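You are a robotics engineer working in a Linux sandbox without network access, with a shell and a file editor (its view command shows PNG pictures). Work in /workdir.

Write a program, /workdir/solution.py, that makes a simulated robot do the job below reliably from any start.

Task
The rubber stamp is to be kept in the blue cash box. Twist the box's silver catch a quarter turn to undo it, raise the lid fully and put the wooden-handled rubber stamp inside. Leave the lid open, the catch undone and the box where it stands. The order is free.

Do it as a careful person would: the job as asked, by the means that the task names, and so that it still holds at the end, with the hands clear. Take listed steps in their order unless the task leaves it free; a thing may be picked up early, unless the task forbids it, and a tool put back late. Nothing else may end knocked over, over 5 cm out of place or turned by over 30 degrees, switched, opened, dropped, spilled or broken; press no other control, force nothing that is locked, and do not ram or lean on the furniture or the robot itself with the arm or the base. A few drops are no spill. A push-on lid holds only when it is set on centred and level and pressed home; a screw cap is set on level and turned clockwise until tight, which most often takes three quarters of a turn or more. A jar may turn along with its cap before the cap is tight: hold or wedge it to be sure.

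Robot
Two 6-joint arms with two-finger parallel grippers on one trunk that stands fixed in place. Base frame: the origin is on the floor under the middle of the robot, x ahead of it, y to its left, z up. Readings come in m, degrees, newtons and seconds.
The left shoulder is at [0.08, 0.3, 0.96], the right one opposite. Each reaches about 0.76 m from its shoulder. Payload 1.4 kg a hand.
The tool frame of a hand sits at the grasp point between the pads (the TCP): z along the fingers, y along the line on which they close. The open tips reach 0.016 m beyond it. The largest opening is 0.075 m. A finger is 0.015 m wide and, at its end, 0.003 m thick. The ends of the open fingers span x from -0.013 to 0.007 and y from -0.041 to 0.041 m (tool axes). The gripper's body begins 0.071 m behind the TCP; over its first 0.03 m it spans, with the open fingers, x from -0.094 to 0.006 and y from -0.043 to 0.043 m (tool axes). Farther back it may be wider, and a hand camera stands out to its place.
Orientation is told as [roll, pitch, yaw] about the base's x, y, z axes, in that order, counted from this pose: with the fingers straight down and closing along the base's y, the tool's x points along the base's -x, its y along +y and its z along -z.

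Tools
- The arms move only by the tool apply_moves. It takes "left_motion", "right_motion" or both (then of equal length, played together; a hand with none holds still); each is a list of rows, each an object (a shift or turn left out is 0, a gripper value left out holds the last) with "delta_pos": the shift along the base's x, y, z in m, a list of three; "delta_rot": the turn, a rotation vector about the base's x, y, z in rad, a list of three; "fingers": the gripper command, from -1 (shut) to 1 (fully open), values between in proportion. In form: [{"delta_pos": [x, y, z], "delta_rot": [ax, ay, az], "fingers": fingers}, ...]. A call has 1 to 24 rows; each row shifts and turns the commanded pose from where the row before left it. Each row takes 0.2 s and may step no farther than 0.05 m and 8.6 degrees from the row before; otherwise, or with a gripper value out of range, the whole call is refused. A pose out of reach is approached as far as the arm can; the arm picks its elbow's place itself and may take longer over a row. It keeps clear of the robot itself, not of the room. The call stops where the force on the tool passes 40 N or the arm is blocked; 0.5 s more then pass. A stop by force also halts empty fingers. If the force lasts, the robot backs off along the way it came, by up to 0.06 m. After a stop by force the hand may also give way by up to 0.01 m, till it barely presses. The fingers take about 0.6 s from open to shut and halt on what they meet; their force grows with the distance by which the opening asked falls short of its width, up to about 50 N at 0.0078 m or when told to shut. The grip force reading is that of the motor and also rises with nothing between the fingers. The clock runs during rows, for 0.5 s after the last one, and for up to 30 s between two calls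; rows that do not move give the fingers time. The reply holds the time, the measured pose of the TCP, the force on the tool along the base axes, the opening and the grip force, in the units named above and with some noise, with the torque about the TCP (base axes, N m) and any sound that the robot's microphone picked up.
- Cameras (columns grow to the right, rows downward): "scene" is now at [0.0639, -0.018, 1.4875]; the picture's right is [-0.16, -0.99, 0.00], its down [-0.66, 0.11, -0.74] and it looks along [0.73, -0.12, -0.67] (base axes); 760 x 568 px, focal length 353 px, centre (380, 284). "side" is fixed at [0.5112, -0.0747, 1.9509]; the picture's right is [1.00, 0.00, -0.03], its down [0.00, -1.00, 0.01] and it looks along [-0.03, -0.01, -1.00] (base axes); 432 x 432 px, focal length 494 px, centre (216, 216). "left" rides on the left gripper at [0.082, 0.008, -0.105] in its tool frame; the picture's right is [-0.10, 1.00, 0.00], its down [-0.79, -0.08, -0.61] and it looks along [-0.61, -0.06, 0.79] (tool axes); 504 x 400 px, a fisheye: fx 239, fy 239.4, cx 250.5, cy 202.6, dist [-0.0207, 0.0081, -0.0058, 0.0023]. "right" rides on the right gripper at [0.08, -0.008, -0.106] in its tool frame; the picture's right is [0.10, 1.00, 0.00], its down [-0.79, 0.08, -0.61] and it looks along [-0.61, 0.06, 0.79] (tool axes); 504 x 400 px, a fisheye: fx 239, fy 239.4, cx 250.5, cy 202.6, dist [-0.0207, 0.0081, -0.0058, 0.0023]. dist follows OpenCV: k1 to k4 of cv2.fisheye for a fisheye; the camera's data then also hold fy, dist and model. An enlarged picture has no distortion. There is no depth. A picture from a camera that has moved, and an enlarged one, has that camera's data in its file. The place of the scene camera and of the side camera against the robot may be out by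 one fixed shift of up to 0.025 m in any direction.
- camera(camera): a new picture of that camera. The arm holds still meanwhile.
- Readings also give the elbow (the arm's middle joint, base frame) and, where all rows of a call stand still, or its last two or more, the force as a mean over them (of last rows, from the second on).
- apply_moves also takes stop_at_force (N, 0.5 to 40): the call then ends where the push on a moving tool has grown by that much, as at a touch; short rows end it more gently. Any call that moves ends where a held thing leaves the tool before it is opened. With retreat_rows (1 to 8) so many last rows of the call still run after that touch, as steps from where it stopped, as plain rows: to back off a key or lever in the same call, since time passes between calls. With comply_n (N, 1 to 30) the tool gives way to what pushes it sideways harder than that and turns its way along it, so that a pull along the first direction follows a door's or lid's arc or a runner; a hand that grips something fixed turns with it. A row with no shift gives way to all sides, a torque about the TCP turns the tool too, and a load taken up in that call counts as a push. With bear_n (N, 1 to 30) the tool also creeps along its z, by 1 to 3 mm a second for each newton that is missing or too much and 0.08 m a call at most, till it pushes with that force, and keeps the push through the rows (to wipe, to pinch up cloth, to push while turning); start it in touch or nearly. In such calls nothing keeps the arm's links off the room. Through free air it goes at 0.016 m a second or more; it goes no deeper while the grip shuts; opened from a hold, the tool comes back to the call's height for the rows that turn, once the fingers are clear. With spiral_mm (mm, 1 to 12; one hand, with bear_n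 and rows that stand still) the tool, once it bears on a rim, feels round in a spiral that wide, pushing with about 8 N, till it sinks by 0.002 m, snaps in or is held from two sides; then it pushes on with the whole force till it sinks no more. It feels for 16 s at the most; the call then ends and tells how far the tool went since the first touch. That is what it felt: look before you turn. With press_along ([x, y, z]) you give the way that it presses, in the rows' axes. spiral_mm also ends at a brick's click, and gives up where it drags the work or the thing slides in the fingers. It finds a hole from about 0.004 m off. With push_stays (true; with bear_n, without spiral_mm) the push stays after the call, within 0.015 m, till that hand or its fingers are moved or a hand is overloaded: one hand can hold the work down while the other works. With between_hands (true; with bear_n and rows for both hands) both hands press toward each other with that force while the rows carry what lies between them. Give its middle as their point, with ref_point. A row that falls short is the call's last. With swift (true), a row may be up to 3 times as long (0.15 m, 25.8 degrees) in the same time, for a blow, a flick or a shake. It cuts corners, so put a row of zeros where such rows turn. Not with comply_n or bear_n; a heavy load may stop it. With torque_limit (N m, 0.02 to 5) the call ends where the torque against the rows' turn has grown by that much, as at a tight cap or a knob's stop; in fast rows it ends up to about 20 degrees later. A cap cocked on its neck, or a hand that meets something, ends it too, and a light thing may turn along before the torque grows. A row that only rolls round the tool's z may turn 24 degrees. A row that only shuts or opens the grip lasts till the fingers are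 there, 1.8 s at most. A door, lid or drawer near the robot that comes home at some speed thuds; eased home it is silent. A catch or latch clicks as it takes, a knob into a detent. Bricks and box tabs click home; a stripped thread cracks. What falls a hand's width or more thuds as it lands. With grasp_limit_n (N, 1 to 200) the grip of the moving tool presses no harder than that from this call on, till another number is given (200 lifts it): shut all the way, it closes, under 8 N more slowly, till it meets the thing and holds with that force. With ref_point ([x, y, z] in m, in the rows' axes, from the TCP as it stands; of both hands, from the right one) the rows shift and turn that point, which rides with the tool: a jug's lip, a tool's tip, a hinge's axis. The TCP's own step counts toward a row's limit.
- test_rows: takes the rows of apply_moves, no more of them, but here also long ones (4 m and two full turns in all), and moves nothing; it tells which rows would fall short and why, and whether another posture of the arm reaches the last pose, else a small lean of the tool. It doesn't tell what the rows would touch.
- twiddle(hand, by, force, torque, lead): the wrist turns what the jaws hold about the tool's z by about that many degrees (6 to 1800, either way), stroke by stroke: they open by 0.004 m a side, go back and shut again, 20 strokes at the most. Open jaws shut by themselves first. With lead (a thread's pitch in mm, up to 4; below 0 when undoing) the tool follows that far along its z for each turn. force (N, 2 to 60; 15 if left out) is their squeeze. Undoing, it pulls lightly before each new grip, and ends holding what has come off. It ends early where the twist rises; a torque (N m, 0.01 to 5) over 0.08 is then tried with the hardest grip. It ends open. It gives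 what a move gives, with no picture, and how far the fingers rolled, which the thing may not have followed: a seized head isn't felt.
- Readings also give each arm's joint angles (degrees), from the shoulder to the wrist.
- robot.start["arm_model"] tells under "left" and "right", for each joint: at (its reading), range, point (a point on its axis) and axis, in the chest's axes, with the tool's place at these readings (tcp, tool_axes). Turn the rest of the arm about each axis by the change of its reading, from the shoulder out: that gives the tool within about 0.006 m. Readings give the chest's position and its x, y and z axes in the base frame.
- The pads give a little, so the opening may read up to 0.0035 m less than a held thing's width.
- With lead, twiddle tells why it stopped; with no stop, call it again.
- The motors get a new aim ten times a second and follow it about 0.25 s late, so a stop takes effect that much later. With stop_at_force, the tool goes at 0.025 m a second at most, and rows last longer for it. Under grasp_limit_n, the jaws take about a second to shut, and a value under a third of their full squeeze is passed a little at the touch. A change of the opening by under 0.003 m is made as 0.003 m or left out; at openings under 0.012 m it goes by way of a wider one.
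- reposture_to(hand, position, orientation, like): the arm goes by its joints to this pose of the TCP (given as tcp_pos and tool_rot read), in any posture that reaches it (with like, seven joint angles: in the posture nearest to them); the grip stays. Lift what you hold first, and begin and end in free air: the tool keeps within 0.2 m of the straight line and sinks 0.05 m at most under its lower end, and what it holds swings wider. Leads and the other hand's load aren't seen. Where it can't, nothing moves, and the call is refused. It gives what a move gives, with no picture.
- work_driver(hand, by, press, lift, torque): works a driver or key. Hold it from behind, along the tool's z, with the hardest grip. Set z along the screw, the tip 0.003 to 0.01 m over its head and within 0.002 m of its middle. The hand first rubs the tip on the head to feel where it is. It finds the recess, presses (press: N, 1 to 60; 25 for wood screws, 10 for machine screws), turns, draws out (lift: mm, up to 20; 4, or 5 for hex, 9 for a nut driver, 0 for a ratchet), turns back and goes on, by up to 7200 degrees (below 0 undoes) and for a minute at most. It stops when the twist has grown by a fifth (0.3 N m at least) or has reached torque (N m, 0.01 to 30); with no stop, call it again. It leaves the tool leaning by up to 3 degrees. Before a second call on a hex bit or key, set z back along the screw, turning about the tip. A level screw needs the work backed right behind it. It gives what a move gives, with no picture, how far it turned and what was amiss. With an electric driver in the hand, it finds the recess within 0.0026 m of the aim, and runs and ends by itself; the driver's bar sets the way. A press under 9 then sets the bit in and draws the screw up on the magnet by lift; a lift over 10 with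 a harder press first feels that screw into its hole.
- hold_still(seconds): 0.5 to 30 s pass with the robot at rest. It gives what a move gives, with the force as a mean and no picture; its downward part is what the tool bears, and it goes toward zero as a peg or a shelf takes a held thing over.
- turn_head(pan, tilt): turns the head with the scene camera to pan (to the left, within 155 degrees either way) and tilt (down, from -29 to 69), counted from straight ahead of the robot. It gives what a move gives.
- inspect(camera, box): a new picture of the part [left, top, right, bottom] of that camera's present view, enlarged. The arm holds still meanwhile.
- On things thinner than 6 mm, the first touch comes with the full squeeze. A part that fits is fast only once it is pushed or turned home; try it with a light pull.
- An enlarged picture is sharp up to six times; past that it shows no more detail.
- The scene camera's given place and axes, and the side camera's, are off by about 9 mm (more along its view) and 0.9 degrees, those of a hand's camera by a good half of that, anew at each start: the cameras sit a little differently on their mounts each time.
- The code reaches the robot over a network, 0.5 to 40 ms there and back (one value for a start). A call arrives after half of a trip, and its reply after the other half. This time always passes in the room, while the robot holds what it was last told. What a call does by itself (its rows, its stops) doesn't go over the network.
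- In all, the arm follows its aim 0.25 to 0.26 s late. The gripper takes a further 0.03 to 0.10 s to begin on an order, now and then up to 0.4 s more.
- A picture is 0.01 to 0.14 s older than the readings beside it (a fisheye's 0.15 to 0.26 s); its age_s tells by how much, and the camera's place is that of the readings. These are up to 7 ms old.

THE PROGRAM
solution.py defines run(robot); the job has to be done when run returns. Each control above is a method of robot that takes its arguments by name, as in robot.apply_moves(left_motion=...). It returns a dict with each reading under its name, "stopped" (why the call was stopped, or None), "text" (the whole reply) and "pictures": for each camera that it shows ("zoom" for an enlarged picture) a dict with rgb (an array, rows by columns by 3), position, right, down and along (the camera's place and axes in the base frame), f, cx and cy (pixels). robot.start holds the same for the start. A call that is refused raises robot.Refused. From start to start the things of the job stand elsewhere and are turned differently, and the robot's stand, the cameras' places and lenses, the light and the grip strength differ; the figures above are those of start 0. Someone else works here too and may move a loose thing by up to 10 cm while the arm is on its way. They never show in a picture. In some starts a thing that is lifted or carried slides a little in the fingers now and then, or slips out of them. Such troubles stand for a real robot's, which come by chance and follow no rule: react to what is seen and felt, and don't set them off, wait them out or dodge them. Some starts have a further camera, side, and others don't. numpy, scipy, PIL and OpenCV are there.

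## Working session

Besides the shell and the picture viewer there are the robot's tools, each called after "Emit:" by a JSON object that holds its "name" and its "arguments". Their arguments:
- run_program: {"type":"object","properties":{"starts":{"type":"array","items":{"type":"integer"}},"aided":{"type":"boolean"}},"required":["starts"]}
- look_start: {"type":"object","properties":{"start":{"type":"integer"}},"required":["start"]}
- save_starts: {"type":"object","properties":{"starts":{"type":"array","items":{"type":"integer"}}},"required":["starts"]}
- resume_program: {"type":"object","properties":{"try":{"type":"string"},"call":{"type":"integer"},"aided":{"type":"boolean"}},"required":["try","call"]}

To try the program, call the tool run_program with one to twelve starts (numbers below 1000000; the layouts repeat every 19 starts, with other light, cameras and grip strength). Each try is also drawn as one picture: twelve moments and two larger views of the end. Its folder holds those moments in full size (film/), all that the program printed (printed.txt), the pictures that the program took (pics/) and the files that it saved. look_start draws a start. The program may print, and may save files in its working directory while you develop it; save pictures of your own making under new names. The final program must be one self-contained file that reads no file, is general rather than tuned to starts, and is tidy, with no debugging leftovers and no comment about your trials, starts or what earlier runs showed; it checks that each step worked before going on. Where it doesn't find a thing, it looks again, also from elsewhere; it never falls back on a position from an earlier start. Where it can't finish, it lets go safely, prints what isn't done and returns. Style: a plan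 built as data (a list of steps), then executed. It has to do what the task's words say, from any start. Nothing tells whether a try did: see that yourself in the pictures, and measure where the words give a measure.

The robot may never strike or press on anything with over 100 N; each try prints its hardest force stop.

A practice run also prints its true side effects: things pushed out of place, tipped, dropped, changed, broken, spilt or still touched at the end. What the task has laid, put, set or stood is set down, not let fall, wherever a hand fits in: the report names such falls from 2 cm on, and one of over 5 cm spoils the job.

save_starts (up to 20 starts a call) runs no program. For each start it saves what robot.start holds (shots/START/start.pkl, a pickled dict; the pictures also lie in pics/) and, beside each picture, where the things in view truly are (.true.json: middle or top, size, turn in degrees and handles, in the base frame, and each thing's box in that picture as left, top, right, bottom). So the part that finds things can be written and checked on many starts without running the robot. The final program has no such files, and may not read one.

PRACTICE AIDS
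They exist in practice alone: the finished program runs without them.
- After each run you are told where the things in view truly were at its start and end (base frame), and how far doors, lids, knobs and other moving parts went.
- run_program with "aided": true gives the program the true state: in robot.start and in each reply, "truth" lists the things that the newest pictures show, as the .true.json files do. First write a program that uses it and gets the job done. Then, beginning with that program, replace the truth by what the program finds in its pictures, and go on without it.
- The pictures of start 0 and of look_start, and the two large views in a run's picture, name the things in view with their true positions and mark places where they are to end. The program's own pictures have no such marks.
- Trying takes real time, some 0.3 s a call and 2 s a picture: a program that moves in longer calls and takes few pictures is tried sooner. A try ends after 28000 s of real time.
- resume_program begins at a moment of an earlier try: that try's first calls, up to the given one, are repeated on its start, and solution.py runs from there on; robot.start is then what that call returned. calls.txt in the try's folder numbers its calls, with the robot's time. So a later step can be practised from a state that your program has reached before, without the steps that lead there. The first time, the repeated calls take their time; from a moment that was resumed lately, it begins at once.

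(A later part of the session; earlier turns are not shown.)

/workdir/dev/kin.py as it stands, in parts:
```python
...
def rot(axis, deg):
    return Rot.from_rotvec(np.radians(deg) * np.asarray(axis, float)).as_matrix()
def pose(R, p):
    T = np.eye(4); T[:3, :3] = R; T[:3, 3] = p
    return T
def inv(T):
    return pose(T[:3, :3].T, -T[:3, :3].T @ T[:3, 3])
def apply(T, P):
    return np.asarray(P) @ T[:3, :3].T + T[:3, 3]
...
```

Emit:
{"name": "run_program", "arguments": {"starts": [6]}}

```text
start 6: the program ran to its end; ended at 41 s after 34 calls; force stops 0; side effects: none; picture: runs/004_start6/film.png
truly, at the start (base frame, m): cash box catch middle [0.495, 0.079, 0.937], turned to 0.0 degrees (shut 0.0, open 90.0); cash box lid middle [0.587, 0.087, 0.976], turned to -0.0 degrees (shut 0.0, open 105.0); rubber stamp middle [0.584, -0.161, 0.939], turned 138.0 degrees; cash box middle [0.591, 0.09, 0.927], turned 8.0 degrees; stock card middle [0.57, 0.34, 0.9], turned -90.0 degrees; top side drawer unit drawer middle [0.712, 0.15, 0.773], slid to 0.0 (shut 0.0, open 0.475); ink pad middle [0.76, 0.25, 0.908], turned 0.0 degrees; coin middle [0.78, -0.24, 0.901], turned 60.0 degrees; coin middle [0.78, -0.2, 0.901], turned 30.0 degrees; coin middle [0.78, -0.16, 0.901], turned 0.0 degrees; microfibre cloth middle [0.701, -0.579, 0.903], its own corners [[0.531, -0.745, 0.903], [0.855, -0.747, 0.904], [0.863, -0.424, 0.903], [0.54, -0.422, 0.905]], 100% lying open; second side drawer unit drawer middle [0.712, 0.15, 0.619], slid to 0.0 (shut 0.0, open 0.475); side cupboard door middle [0.515, -0.452, 0.485], turned to 0.0 degrees (shut 0.0, open 108.0)
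truly, at the end (base frame, m): cash box catch middle [0.495, 0.079, 0.937], turned to 0.0 degrees (shut 0.0, open 90.0); cash box lid middle [0.587, 0.087, 0.976], turned to -0.0 degrees (shut 0.0, open 105.0); rubber stamp middle [0.584, -0.161, 0.939], turned 138.0 degrees; cash box middle [0.591, 0.09, 0.927], turned 8.0 degrees; stock card middle [0.57, 0.34, 0.9], turned -90.0 degrees; top side drawer unit drawer middle [0.712, 0.15, 0.773], slid to 0.0 (shut 0.0, open 0.475); ink pad middle [0.76, 0.25, 0.908], turned 0.0 degrees; second side drawer unit drawer middle [0.712, 0.15, 0.619], slid to 0.0 (shut 0.0, open 0.475); coin middle [0.78, -0.16, 0.901], turned 0.0 degrees
truly, parts that move: cash box catch turns from 0 (shut) to 90 (open) degrees: 0 at the start, 0 to 0 on the way, 0 at the end; cash box lid turns from 0 (shut) to 105 (open) degrees: -0 at the start, -0 to -0 on the way, -0 at the end; top side drawer unit drawer slides from 0 (shut) to 475 (open) mm: 0 at the start, 0 to 0 on the way, 0 at the end; second side drawer unit drawer slides from 0 (shut) to 475 (open) mm: 0 at the start, 0 to 0 on the way, 0 at the end; side cupboard door turns from 0 (shut) to 108 (open) degrees: 0 at the start, 0 to 0 on the way, 0 at the end
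(array([-1.1,  0.9, -1.1]), array([-0. ,  0.1, -0. ]))
-115 (array([ 4. , -1.7, -3.7]), array([-0.1,  0.8, -0.5])) [-0.2  0.5  0.  -0.2 -0.2  0.5] [6.9, 0.6, 1.8]
-90 (array([ 2.7, -1.4, -2.5]), array([ 0.1,  0.3, -0.2])) [-0.2  0.4  0.2 -0.9  0.1  0.5] [-3.0, 0.7, -2.7]
-45 (array([ 2.3, -0.1, -2.1]), array([ 0.1, -0. , -0.2])) [-0.1  0.4  0.2 -0.8 -0.1  0.2] [-0.6, -1.4, -2.3]
0 (array([ 2.2,  0.1, -2.4]), array([ 0. , -0.1, -0.2])) [ 0.   0.3  0.2 -0.7 -0.1  0. ] [1.0, -0.6, -0.4]
45 (array([ 1.6,  0.1, -2.5]), array([ 0. ,  0.2, -0.1])) [ 0.   0.3  0.3 -0.6  0.   0.2] [2.9, -0.6, 1.3]
90 (array([ 1.8,  0. , -2.5]), array([ 0. ,  0.3, -0. ])) [ 0.   0.3  0.2 -0.6  0.   0.3] [-0.7, -0.3, -1.8]
115 (array([ 1.8,  0.3, -2.5]), array([ 0. ,  0.2, -0. ])) [ 0.   0.3  0.3 -0.6  0.   0.2] [1.1, -1.1, -0.9]
taken
{'position': array([ 0.3191, -0.1665,  1.2837]), 'right': array([ 0.415 , -0.0155,  0.9097]), 'down': array([ 0.6628, -0.6798, -0.314 ]), 'along': array([ 0.6233,  0.7332, -0.2717]), 'f': 401.4, 'cx': 253.1, 'cy': 257.9, 'age_s': 0.19}
115 (array([ 1.9,  0.2, -2.9]), array([-0. ,  0.5, -0.1])) [ 0.   0.3  0.2 -0.2 -0.1  0.2] [2.1, -0.7, -0.3]
90 (array([ 1.4,  0. , -2.3]), array([-0. ,  1.1, -0. ])) [-0.1  0.2  0.3 -0.2  0.   0.8] [-1.1, -0.3, -1.4]
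45 (array([ 0.2,  0.2, -2.2]), array([-0.1,  0.9,  0.1])) [0.  0.2 0.1 0.3 0.1 0.2] [0.7, -0.6, -0.1]
0 (array([-0.2,  0.1, -2.3]), array([-0.1,  1.1, -0. ])) [0.  0.2 0.1 0.4 0.  0.4] [5.1, -0.3, 2.2]
-45 (array([ 1., -0., -0.]), array([ 0.1,  0.5, -0.1])) [ 0.   0.2 -0.1 -0.3 -0.1  0.7] [2.8, 0.3, 2.1]
-90 (array([ 1.2, -0.5, -3.1]), array([-0.2,  0.6, -0.1])) [-0.1  0.2  0.   0.7  0.  -0.4] [-3.8, -0.8, -3.1]
-115 (array([ 0.9,  0.2, -3.5]), array([-0.2,  0.7, -0.1])) [ 0.   0.2  0.2  0.3 -0.1  0. ] [0.4, -0.1, -3.2]
taken
{'position': array([ 0.542 , -0.1859,  1.2769]), 'right': array([ 0.4193, -0.0604, -0.9059]), 'down': array([-0.7678, -0.556 , -0.3183]), 'along': array([-0.4844,  0.829 , -0.2795]), 'f': 401.4, 'cx': 253.1, 'cy': 257.9, 'age_s': 0.181}
```

```bash
cd /workdir; ls runs/004_start6 runs/004_start6/*/ | head -70 | tr '\n' ' '; find . -name hull.pkl; cd dev; cat > hullview.py <<'E'
from kin import *
import pickle,cv2,glob
out=pickle.load(open(glob.glob('../runs/004*/**/hull.pkl',recursive=True)[0],'rb'))
ims=[]
for f,roll,T,c in out:
    v=T[:3,:3].T@(c['position']-T[:3,3]); print(f,roll,np.round(v,2))
    im=c['rgb'].copy(); im=(255*(im/255.)**0.6).astype(np.uint8)
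    def pr(p):
        d=apply(T,p)-c['position']; return (int(c['cx']+c['f']*(d@c['right'])/(d@c['along'])), int(c['cy']+c['f']*(d@c['down'])/(d@c['along'])))
    for i,col in enumerate([(255,0,0),(0,255,0),(0,0,255)]):
        cv2.line(im,pr([0,0,0]),pr(np.eye(3)[i]*0.03),col,1)
    cv2.putText(im,f'{f} {roll}',(10,30),0,1,(255,255,0),2)
    ims.append(cv2.resize(im,(507,379),interpolation=cv2.INTER_AREA))
ims=ims[:7]+ims[8:13]
cv2.imwrite('../view/a.png',np.vstack([np.hstack(ims[k:k+3]) for k in range(0,12,3)])[:,:,::-1])
E
python3 hullview.py
```

```text
runs/004_start6: calls.txt film film.png hull.pkl pics printed.txt solution.py  runs/004_start6/film/: 00_0s.png 01_7s.png 02_7s.png 03_13s.png 04_19s.png 05_19s.png 06_25s.png 07_25s.png 08_33s.png 09_39s.png 10_39s.png 11_41s.png  runs/004_start6/pics/: 000_left.json 000_left.png 000_right.json 000_right.png 000_scene.json 000_scene.png 000_side.json 000_side.png 005_zoom.json 005_zoom.png 007_zoom.json 007_zoom.png 010_zoom.json 010_zoom.png 012_zoom.json 012_zoom.png 015_zoom.json 015_zoom.png 017_zoom.json 017_zoom.png 019_zoom.json 019_zoom.png 020_right.json 020_right.png 021_zoom.json 021_zoom.png 024_zoom.json 024_zoom.png 026_zoom.json 026_zoom.png 028_zoom.json 028_zoom.png 031_zoom.json 031_zoom.png 033_zoom.json 033_zoom.png 036_zoom.json 036_zoom.png 038_zoom.json 038_zoom.png 039_right.json 039_right.png 040_zoom.json 040_zoom.png ./runs/004_start6/hull.pkl
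1 -115 [-0.31 -0.38  0.02]
1 -90 [-0.44 -0.23  0.02]
1 -45 [-0.49  0.11  0.02]
1 0 [-0.28  0.4   0.02]
1 45 [0.07 0.45 0.02]
1 90 [0.35 0.23 0.02]
1 115 [0.41 0.05 0.02]
-1 115 [0.41 0.04 0.02]
-1 90 [0.36 0.23 0.02]
-1 45 [0.07 0.44 0.02]
-1 0 [-0.27  0.4   0.02]
-1 -45 [-0.49  0.12  0.02]
-1 -90 [-0.44 -0.23  0.02]
-1 -115 [-0.31 -0.38  0.02]
```

View /workdir/view/a.png

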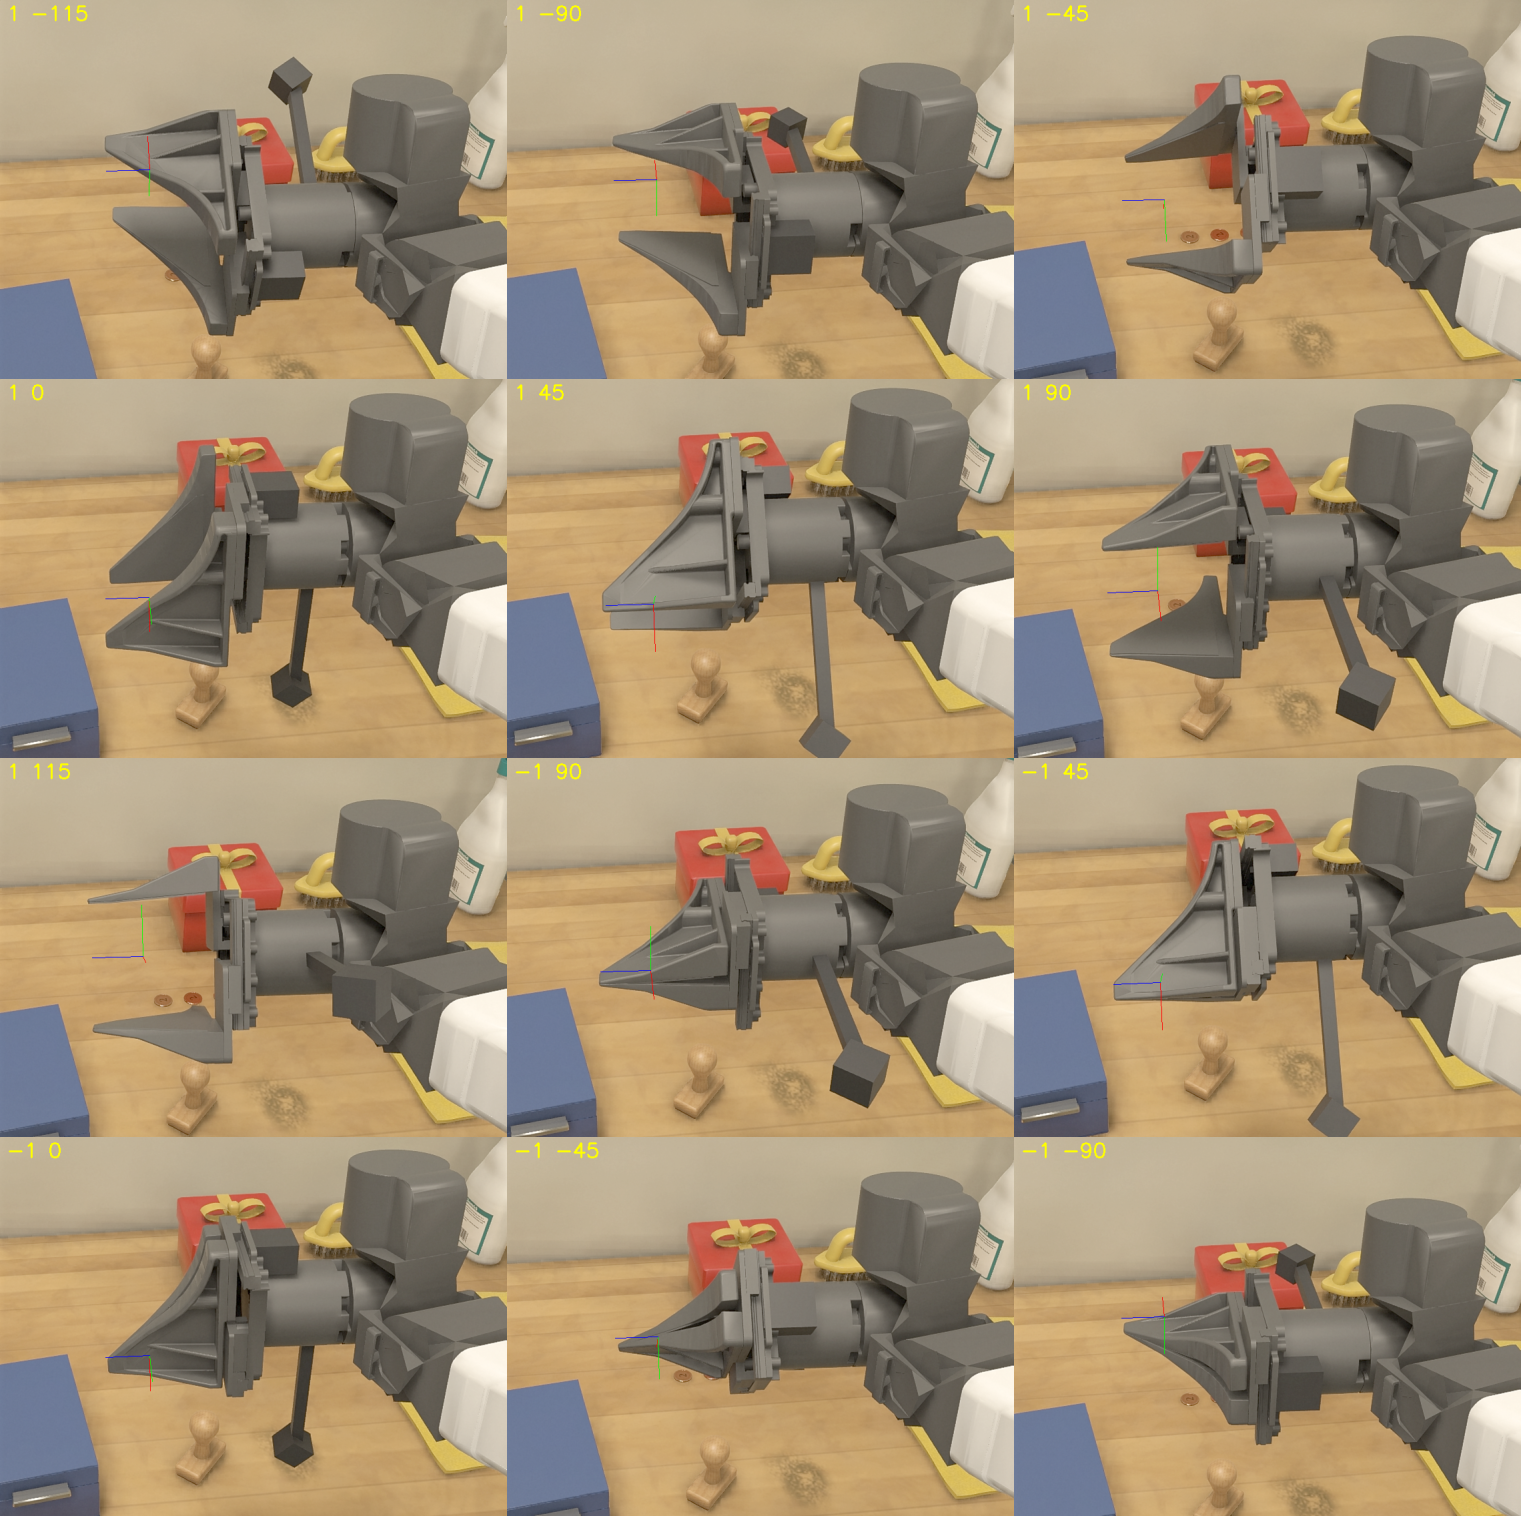

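```bash
cd /workdir/dev; cat > hullview2.py <<'E'
from kin import *
import pickle,cv2,glob
out=pickle.load(open(glob.glob('../runs/004*/**/hull.pkl',recursive=True)[0],'rb'))
ims=[]
S=3.2
for idx,ax,off in ((9,0,[0,0,0]),(6,1,[0,0,0]),(11,1,[0,0,0]),(2,1,[0,0,0])):
    f,roll,T,c=out[idx]
    im=(255*(c['rgb']/255.)**0.6).astype(np.uint8)
    zs=np.arange(40,-200,-1/S)/1000; xs=(np.arange(-110,110,1/S) if ax==0 else np.arange(-80,80,1/S))/1000
    Z,X=np.meshgrid(zs,xs);P=np.zeros(Z.shape+(3,));P[...,2]=Z;P[...,ax]=X
    d=apply(T,P+off)-c['position']
    u=c['cx']+c['f']*(d@c['right'])/(d@c['along']);v=c['cy']+c['f']*(d@c['down'])/(d@c['along'])
    o=cv2.remap(im,u.astype(np.float32),v.astype(np.float32),cv2.INTER_CUBIC)
    g=o.copy()
    for z in range(40,-200,-10):
        cv2.line(g,(int((40-z)*S),0),(int((40-z)*S),2000),(255,255,0) if z%50==0 else (0,255,255),1)
        if z%20==0:cv2.putText(o,str(z),(int((40-z)*S),12),0,0.4,(255,0,0),1)
    for x in range(int(xs[0]*1000),110,10):
        y=int((x-xs[0]*1000)*S);cv2.line(g,(0,y),(2000,y),(255,255,0) if x%50==0 else (0,255,255),1)
        if x%20==0:cv2.putText(o,str(x),(0,y),0,0.4,(255,0,0),1)
    ims.append(cv2.addWeighted(o,0.75,g,0.25,0))
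H=ims[0].shape[0]
ims[1]=np.vstack([ims[1],np.zeros((H-ims[1].shape[0],)+ims[1].shape[1:],np.uint8)])
cv2.imwrite('../view/a.png',np.vstack([np.hstack(ims[:2]),np.hstack(ims[2:])])[:,:,::-1])
cv2.imwrite('../view/b.png',np.hstack([cv2.resize(cv2.imread(f'../runs/004_start6/pics/{n}.png'),(630,500)) for n in ('021_zoom','040_zoom')]))
E
python3 hullview2.py
```

```text
(no output)
```

View /workdir/view/a.png

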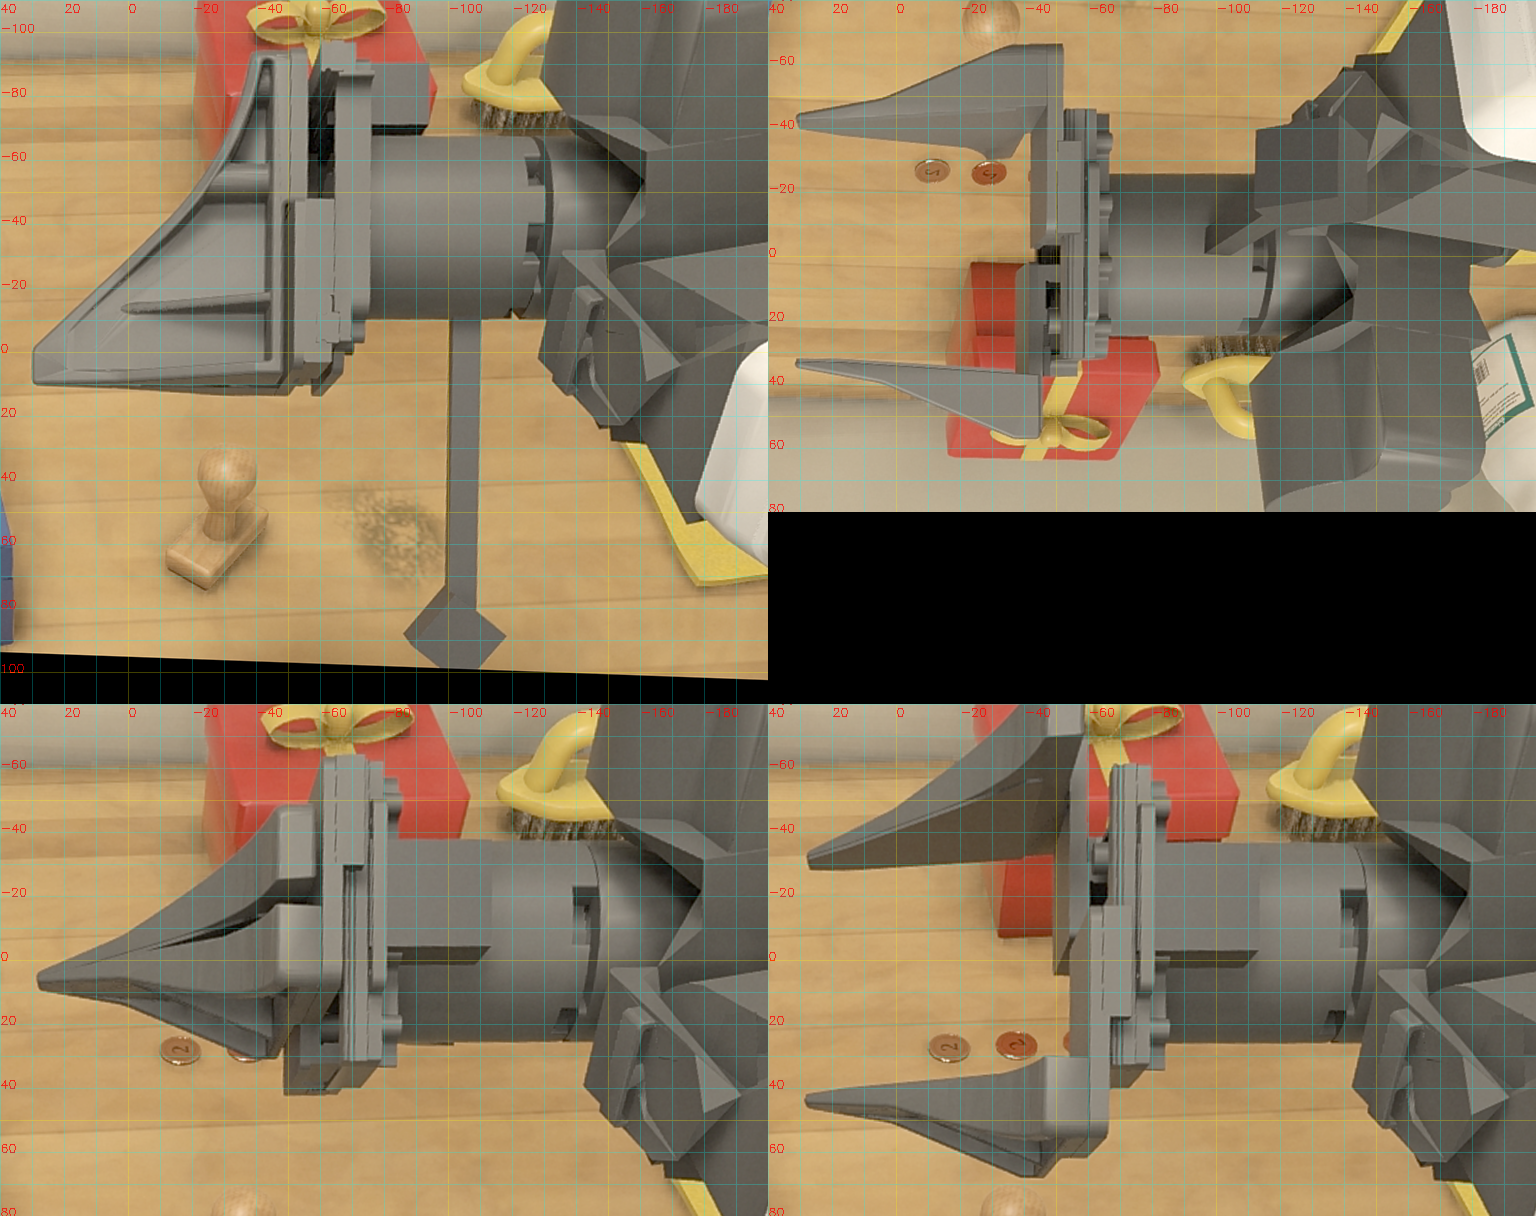

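View /workdir/view/b.png

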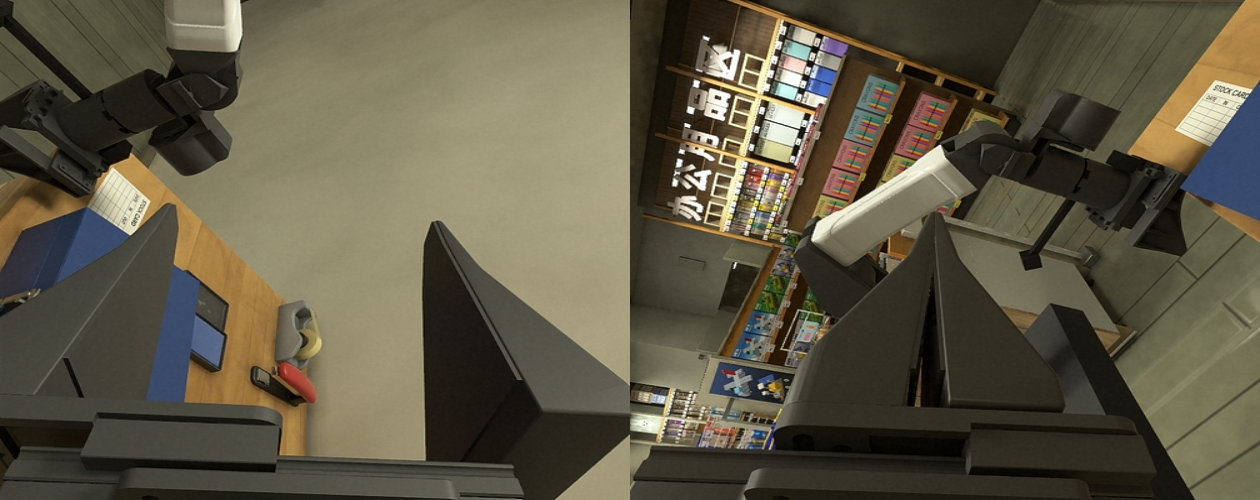

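```bash
cd /workdir/dev; cat > t2.py <<'E'
import pickle
def proj(c,p):
    d=np.array(p)-c['position']
    return c['cx']+c['f']*(d@c['right'])/(d@c['along']), c['cy']+c['f']*(d@c['down'])/(d@c['along'])
def boxpose(r):
    T={t['name']:t for t in r['truth']}
    b=T['cash box']; c=T['cash box catch']; l=T['cash box lid']
    d=np.array(l['pivot'])-c['pivot']
    return pose(rot([0,0,1],np.degrees(np.arctan2(d[1],d[0]))),b['centre'][:2]+[b['foot_top_z'][0]])
def run(robot):
    B=boxpose(robot.start); out=[]
    for cam,w in (('side',45),('scene',50)):
        c=robot.start['pictures'][cam]
        u,v=proj(c,apply(B,[-0.09,-0.045,0.05]))
        out.append(robot.inspect(camera=cam,box=[int(u-w),int(v-w),int(u+w),int(v+w)])['pictures']['zoom'])
        u,v=proj(c,apply(B,[0,0,0.05]))
        out.append(robot.inspect(camera=cam,box=[int(u-100),int(v-100),int(u+100),int(v+100)])['pictures']['zoom'])
    pickle.dump((B,out),open('o.pkl','wb'))
E
cat kin.py mv.py t2.py > ../solution.py
```

```text
(no output)
```

Emit:
{"name": "run_program", "arguments": {"starts": [0], "aided": true}}

```text
start 0: the program ran to its end; ended at 0 s after 4 calls; force stops 0; side effects: none; picture: runs/005_start0/film.png
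truly, at the start (base frame, m): cash box catch middle [0.503, -0.074, 0.937], turned to 0.0 degrees (shut 0.0, open 90.0); cash box lid middle [0.577, -0.018, 0.976], turned to -0.0 degrees (shut 0.0, open 105.0); rubber stamp middle [0.68, -0.287, 0.939], turned -57.0 degrees; cash box middle [0.578, -0.013, 0.927], turned 40.0 degrees; stock card middle [0.57, 0.34, 0.9], turned -90.0 degrees; top side drawer unit drawer middle [0.712, 0.15, 0.773], slid to 0.0 (shut 0.0, open 0.475); ink pad middle [0.76, 0.25, 0.908], turned 0.0 degrees; coin middle [0.78, -0.24, 0.901], turned 60.0 degrees; coin middle [0.78, -0.2, 0.901], turned 30.0 degrees; coin middle [0.78, -0.16, 0.901], turned 0.0 degrees; microfibre cloth middle [0.701, -0.579, 0.903], its own corners [[0.531, -0.745, 0.903], [0.855, -0.747, 0.904], [0.863, -0.424, 0.903], [0.54, -0.422, 0.905]], 100% lying open; side cupboard door middle [0.515, -0.452, 0.485], turned to 0.0 degrees (shut 0.0, open 108.0); second side drawer unit drawer middle [0.712, 0.15, 0.619], slid to 0.0 (shut 0.0, open 0.475)
truly, at the end (base frame, m): cash box catch middle [0.503, -0.074, 0.937], turned to 0.0 degrees (shut 0.0, open 90.0); cash box lid middle [0.577, -0.018, 0.976], turned to -0.0 degrees (shut 0.0, open 105.0); rubber stamp middle [0.68, -0.287, 0.939], turned -57.0 degrees; cash box middle [0.578, -0.013, 0.927], turned 40.0 degrees; stock card middle [0.57, 0.34, 0.9], turned -90.0 degrees; top side drawer unit drawer middle [0.712, 0.15, 0.773], slid to 0.0 (shut 0.0, open 0.475); ink pad middle [0.76, 0.25, 0.908], turned 0.0 degrees; coin middle [0.78, -0.24, 0.901], turned 60.0 degrees; coin middle [0.78, -0.2, 0.901], turned 30.0 degrees; coin middle [0.78, -0.16, 0.901], turned 0.0 degrees; microfibre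 cloth middle [0.701, -0.579, 0.903], its own corners [[0.531, -0.745, 0.903], [0.855, -0.747, 0.904], [0.863, -0.424, 0.903], [0.54, -0.422, 0.905]], 100% lying open; side cupboard door middle [0.515, -0.452, 0.485], turned to 0.0 degrees (shut 0.0, open 108.0); second side drawer unit drawer middle [0.712, 0.15, 0.619], slid to 0.0 (shut 0.0, open 0.475)
truly, parts that move: cash box catch turns from 0 (shut) to 90 (open) degrees: 0 at the start, 0 to 0 on the way, 0 at the end; cash box lid turns from 0 (shut) to 105 (open) degrees: -0 at the start, -0 to -0 on the way, -0 at the end; top side drawer unit drawer slides from 0 (shut) to 475 (open) mm: 0 at the start, 0 to 0 on the way, 0 at the end; side cupboard door turns from 0 (shut) to 108 (open) degrees: 0 at the start, 0 to 0 on the way, 0 at the end; second side drawer unit drawer slides from 0 (shut) to 475 (open) mm: 0 at the start, 0 to 0 on the way, 0 at the end
```

```bash
cd /workdir/dev; cat > v.py <<'E'
import cv2,sys,numpy as np
# v.py cols scale files...
cols=int(sys.argv[1]);sc=float(sys.argv[2]);ims=[]
for f in sys.argv[3:]:
    i=cv2.imread(f);i=cv2.resize(i,None,fx=sc,fy=sc,interpolation=cv2.INTER_AREA if sc<1 else cv2.INTER_CUBIC)
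    cv2.putText(i,f.split('/')[-1][:-4],(5,15),0,0.5,(0,255,255),1);ims.append(i)
H=max(i.shape[0] for i in ims);W=max(i.shape[1] for i in ims)
ims=[np.pad(i,((0,H-i.shape[0]),(0,W-i.shape[1]),(0,0))) for i in ims]
while len(ims)%cols: ims.append(np.zeros_like(ims[0]))
cv2.imwrite('/workdir/view/a.png',np.vstack([np.hstack(ims[k:k+cols]) for k in range(0,len(ims),cols)]))
E
python3 v.py 2 1 ../runs/005_start0/pics/*zoom.png
```

```text
(no output)
```

View /workdir/view/a.png

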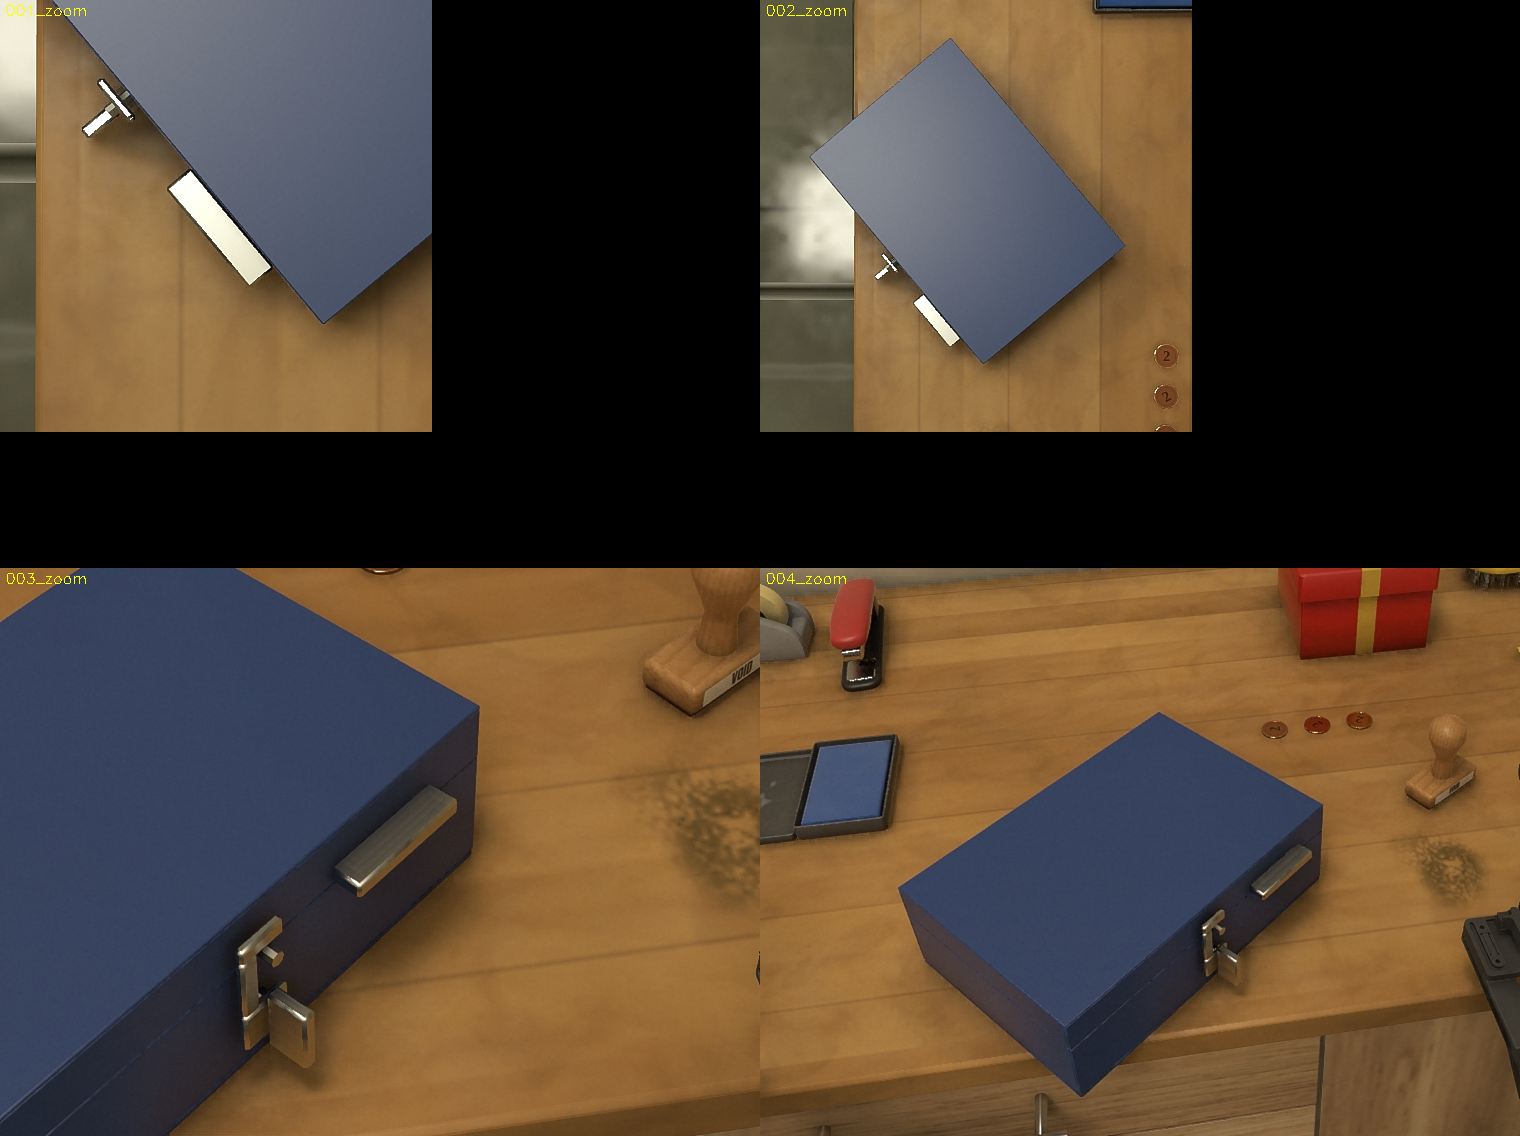

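```bash
cd /workdir/dev; cat > dims.py <<'E'
from kin import *
import pickle,cv2,itertools
B,out=pickle.load(open('../runs/005_start0/o.pkl','rb'))
def K(c): return np.array([[c['f'],0,c['cx']-.5],[0,c['f'],c['cy']-.5],[0,0,1]])
c=out[3]
P=np.array([[-85,125,76],[-85,-125,76],[85,-125,76],[85,125,76],[-85,125,0],[85,125,0],[-85,-125,0]])/1000
U=np.array([[305,459],[563,236],[399,144],[139,320],[322,529],[166,394],[560,309.]])
ok,rv,tv=cv2.solvePnP(P,U,K(c),None);print(cv2.projectPoints(P,rv,tv,K(c),None)[0][:,0]-U)
c=out[1];P2=P[:4];U2=np.array([[50,157],[223,363],[365,246],[191,38.]])
C=inv(pose(np.stack([c['right'],c['down'],c['along']],1),c['position']))@B
from scipy.optimize import least_squares
rv0=cv2.Rodrigues(C[:3,:3])[0].ravel()
def f(x): return np.r_[(cv2.projectPoints(P2,rv0+x[:3],C[:3,3]+x[3:],K(c),None)[0][:,0]-U2).ravel(),x[:2]*100]
x=least_squares(f,np.zeros(6)).x;print(f(x));rv2,tv2=rv0+x[:3],C[:3,3]+x[3:]
parts=[[-85,85,-125,125,0,76],[-114,-93,-2.5,2.5,18,40],[-92.5,-89.5,-8,15,21,37],[-92.5,-89.5,8,15,37,64],[-92.5,-89.5,-6,15,64,70],[-100,-85,-96,-41,59,65],[-96,-85,-2.5,2.5,57,62]]
ims=[]
for c,r,t,box,k in ((out[0],rv2,tv2,(60,50,340,330),3),(out[2],rv,tv,(210,200,490,520),2.625)):
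    im=cv2.resize(c['rgb'][box[1]:box[3],box[0]:box[2]],None,fx=k,fy=k,interpolation=cv2.INTER_CUBIC)
    for p in parts:
        V=np.array(list(itertools.product(p[:2],p[2:4],p[4:])))/1000
        u=((cv2.projectPoints(V,r,t,K(c),None)[0][:,0]-box[:2]+.5)*k).astype(int)
        for i in range(8):
            for b in (1,2,4):
                if not i&b: cv2.line(im,tuple(u[i].tolist()),tuple(u[i|b].tolist()),(0,255,0),1)
    ims.append(im)
cv2.imwrite('../view/a.png',np.hstack(ims)[:,:,::-1])
E
python3 dims.py
```

```text
[[ 0.1191168   0.19300261]
 [ 0.666855    0.79148742]
 [ 0.13678288  1.8130003 ]
 [-0.67751053  1.93716939]
 [ 0.04260832 -1.19974064]
 [-1.17072428 -1.8422709 ]
 [ 0.9942989  -1.63605595]]
[ 0.21607974 -0.15980015 -0.08497482  0.41891852  0.05629619 -0.45174939
 -0.18653174  0.19428575  0.26442653  0.25942202]
```

View /workdir/view/a.png

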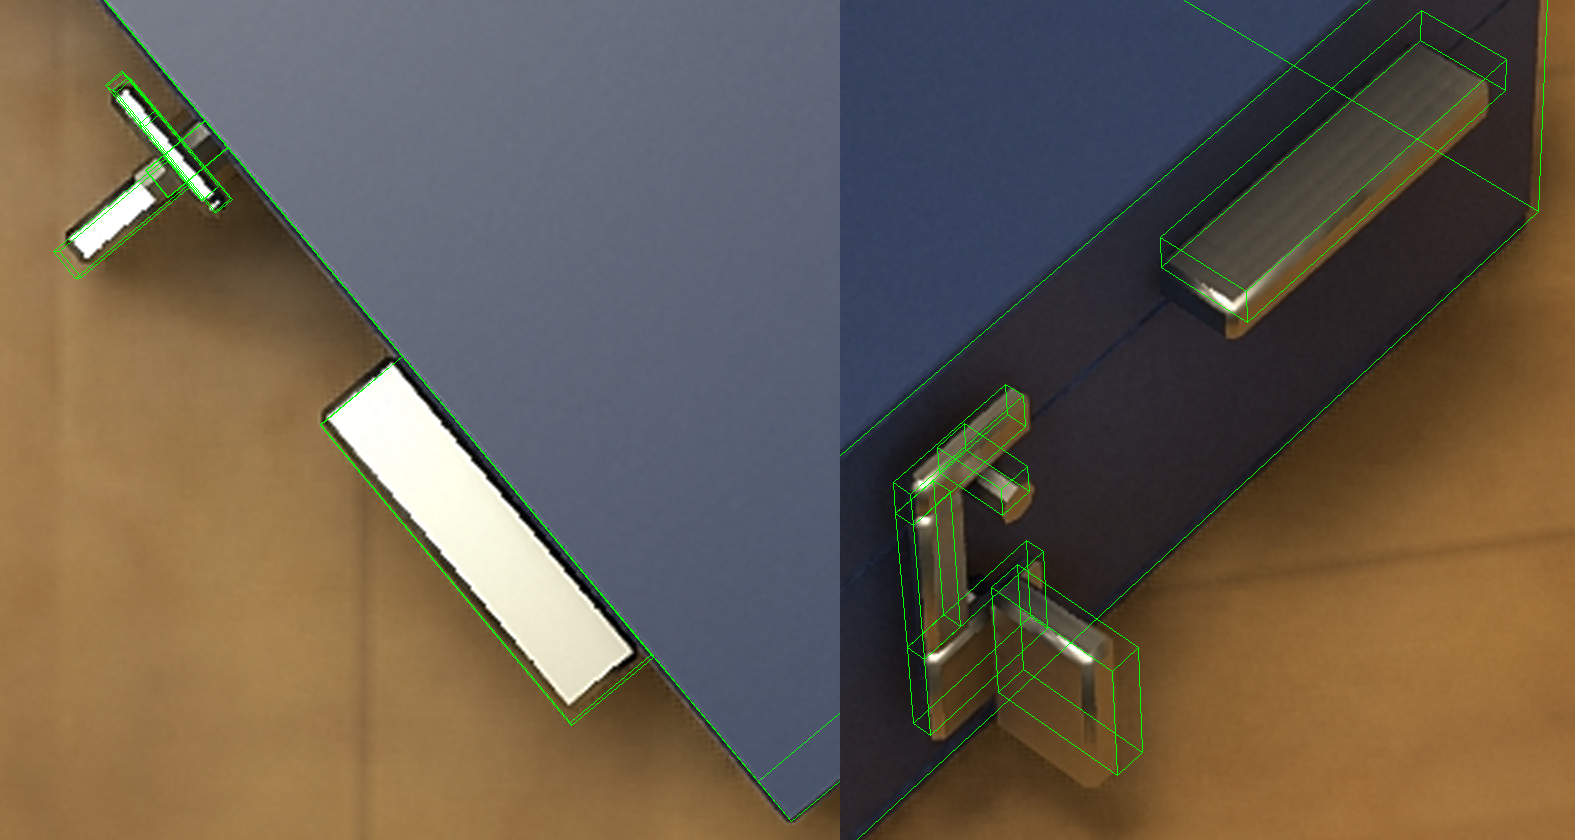

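```bash
cd /workdir/dev; python3 - <<'E'
import numpy as np,cv2,pickle
B,out=pickle.load(open('../runs/005_start0/o.pkl','rb'))
def K(c): return np.array([[c['f'],0,c['cx']-.5],[0,c['f'],c['cy']-.5],[0,0,1]])
c=out[3]
U=np.array([[305,459],[563,236],[399,144],[139,320],[322,529],[166,394],[560,309.]])
for H in (76,78,79,80,81,82):
    P=np.array([[-85,125,H],[-85,-125,H],[85,-125,H],[85,125,H],[-85,125,0],[85,125,0],[-85,-125,0]])/1000
    ok,rv,tv=cv2.solvePnP(P,U,K(c),None);print(H,np.std(cv2.projectPoints(P,rv,tv,K(c),None)[0][:,0]-U))
E
sed -i 's/,76\]/,80]/g; s/^parts=.*/parts=[[-85,85,-125,125,0,80],[-113,-93,-2.5,2.5,16,42],[-93,-89,-8,14,22,36],[-93,-89,7,14,36,66],[-93,-89,-7,14,66,72],[-100,-85,-95,-40,59,65],[-97,-85,-2.5,2.5,58,63]]/' dims.py; python3 dims.py
```

```text
76 1.1498122685379333
78 0.6284376483986835
79 0.41820477861334715
80 0.3346556169627361
81 0.44976308014436567
82 0.6646859869338988
[[-0.11566152 -0.37530307]
 [-0.00280439  0.04039669]
 [-0.08064084 -0.06268219]
 [-0.44125278  0.49053848]
 [ 0.42396523  0.3256009 ]
 [ 0.2512143  -0.7165129 ]
 [-0.03895204  0.3202061 ]]
[ 0.21607976 -0.15980011 -0.08497487  0.41891851  0.05629622 -0.45174939
 -0.18653174  0.19428572  0.26442656  0.25942202]
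```

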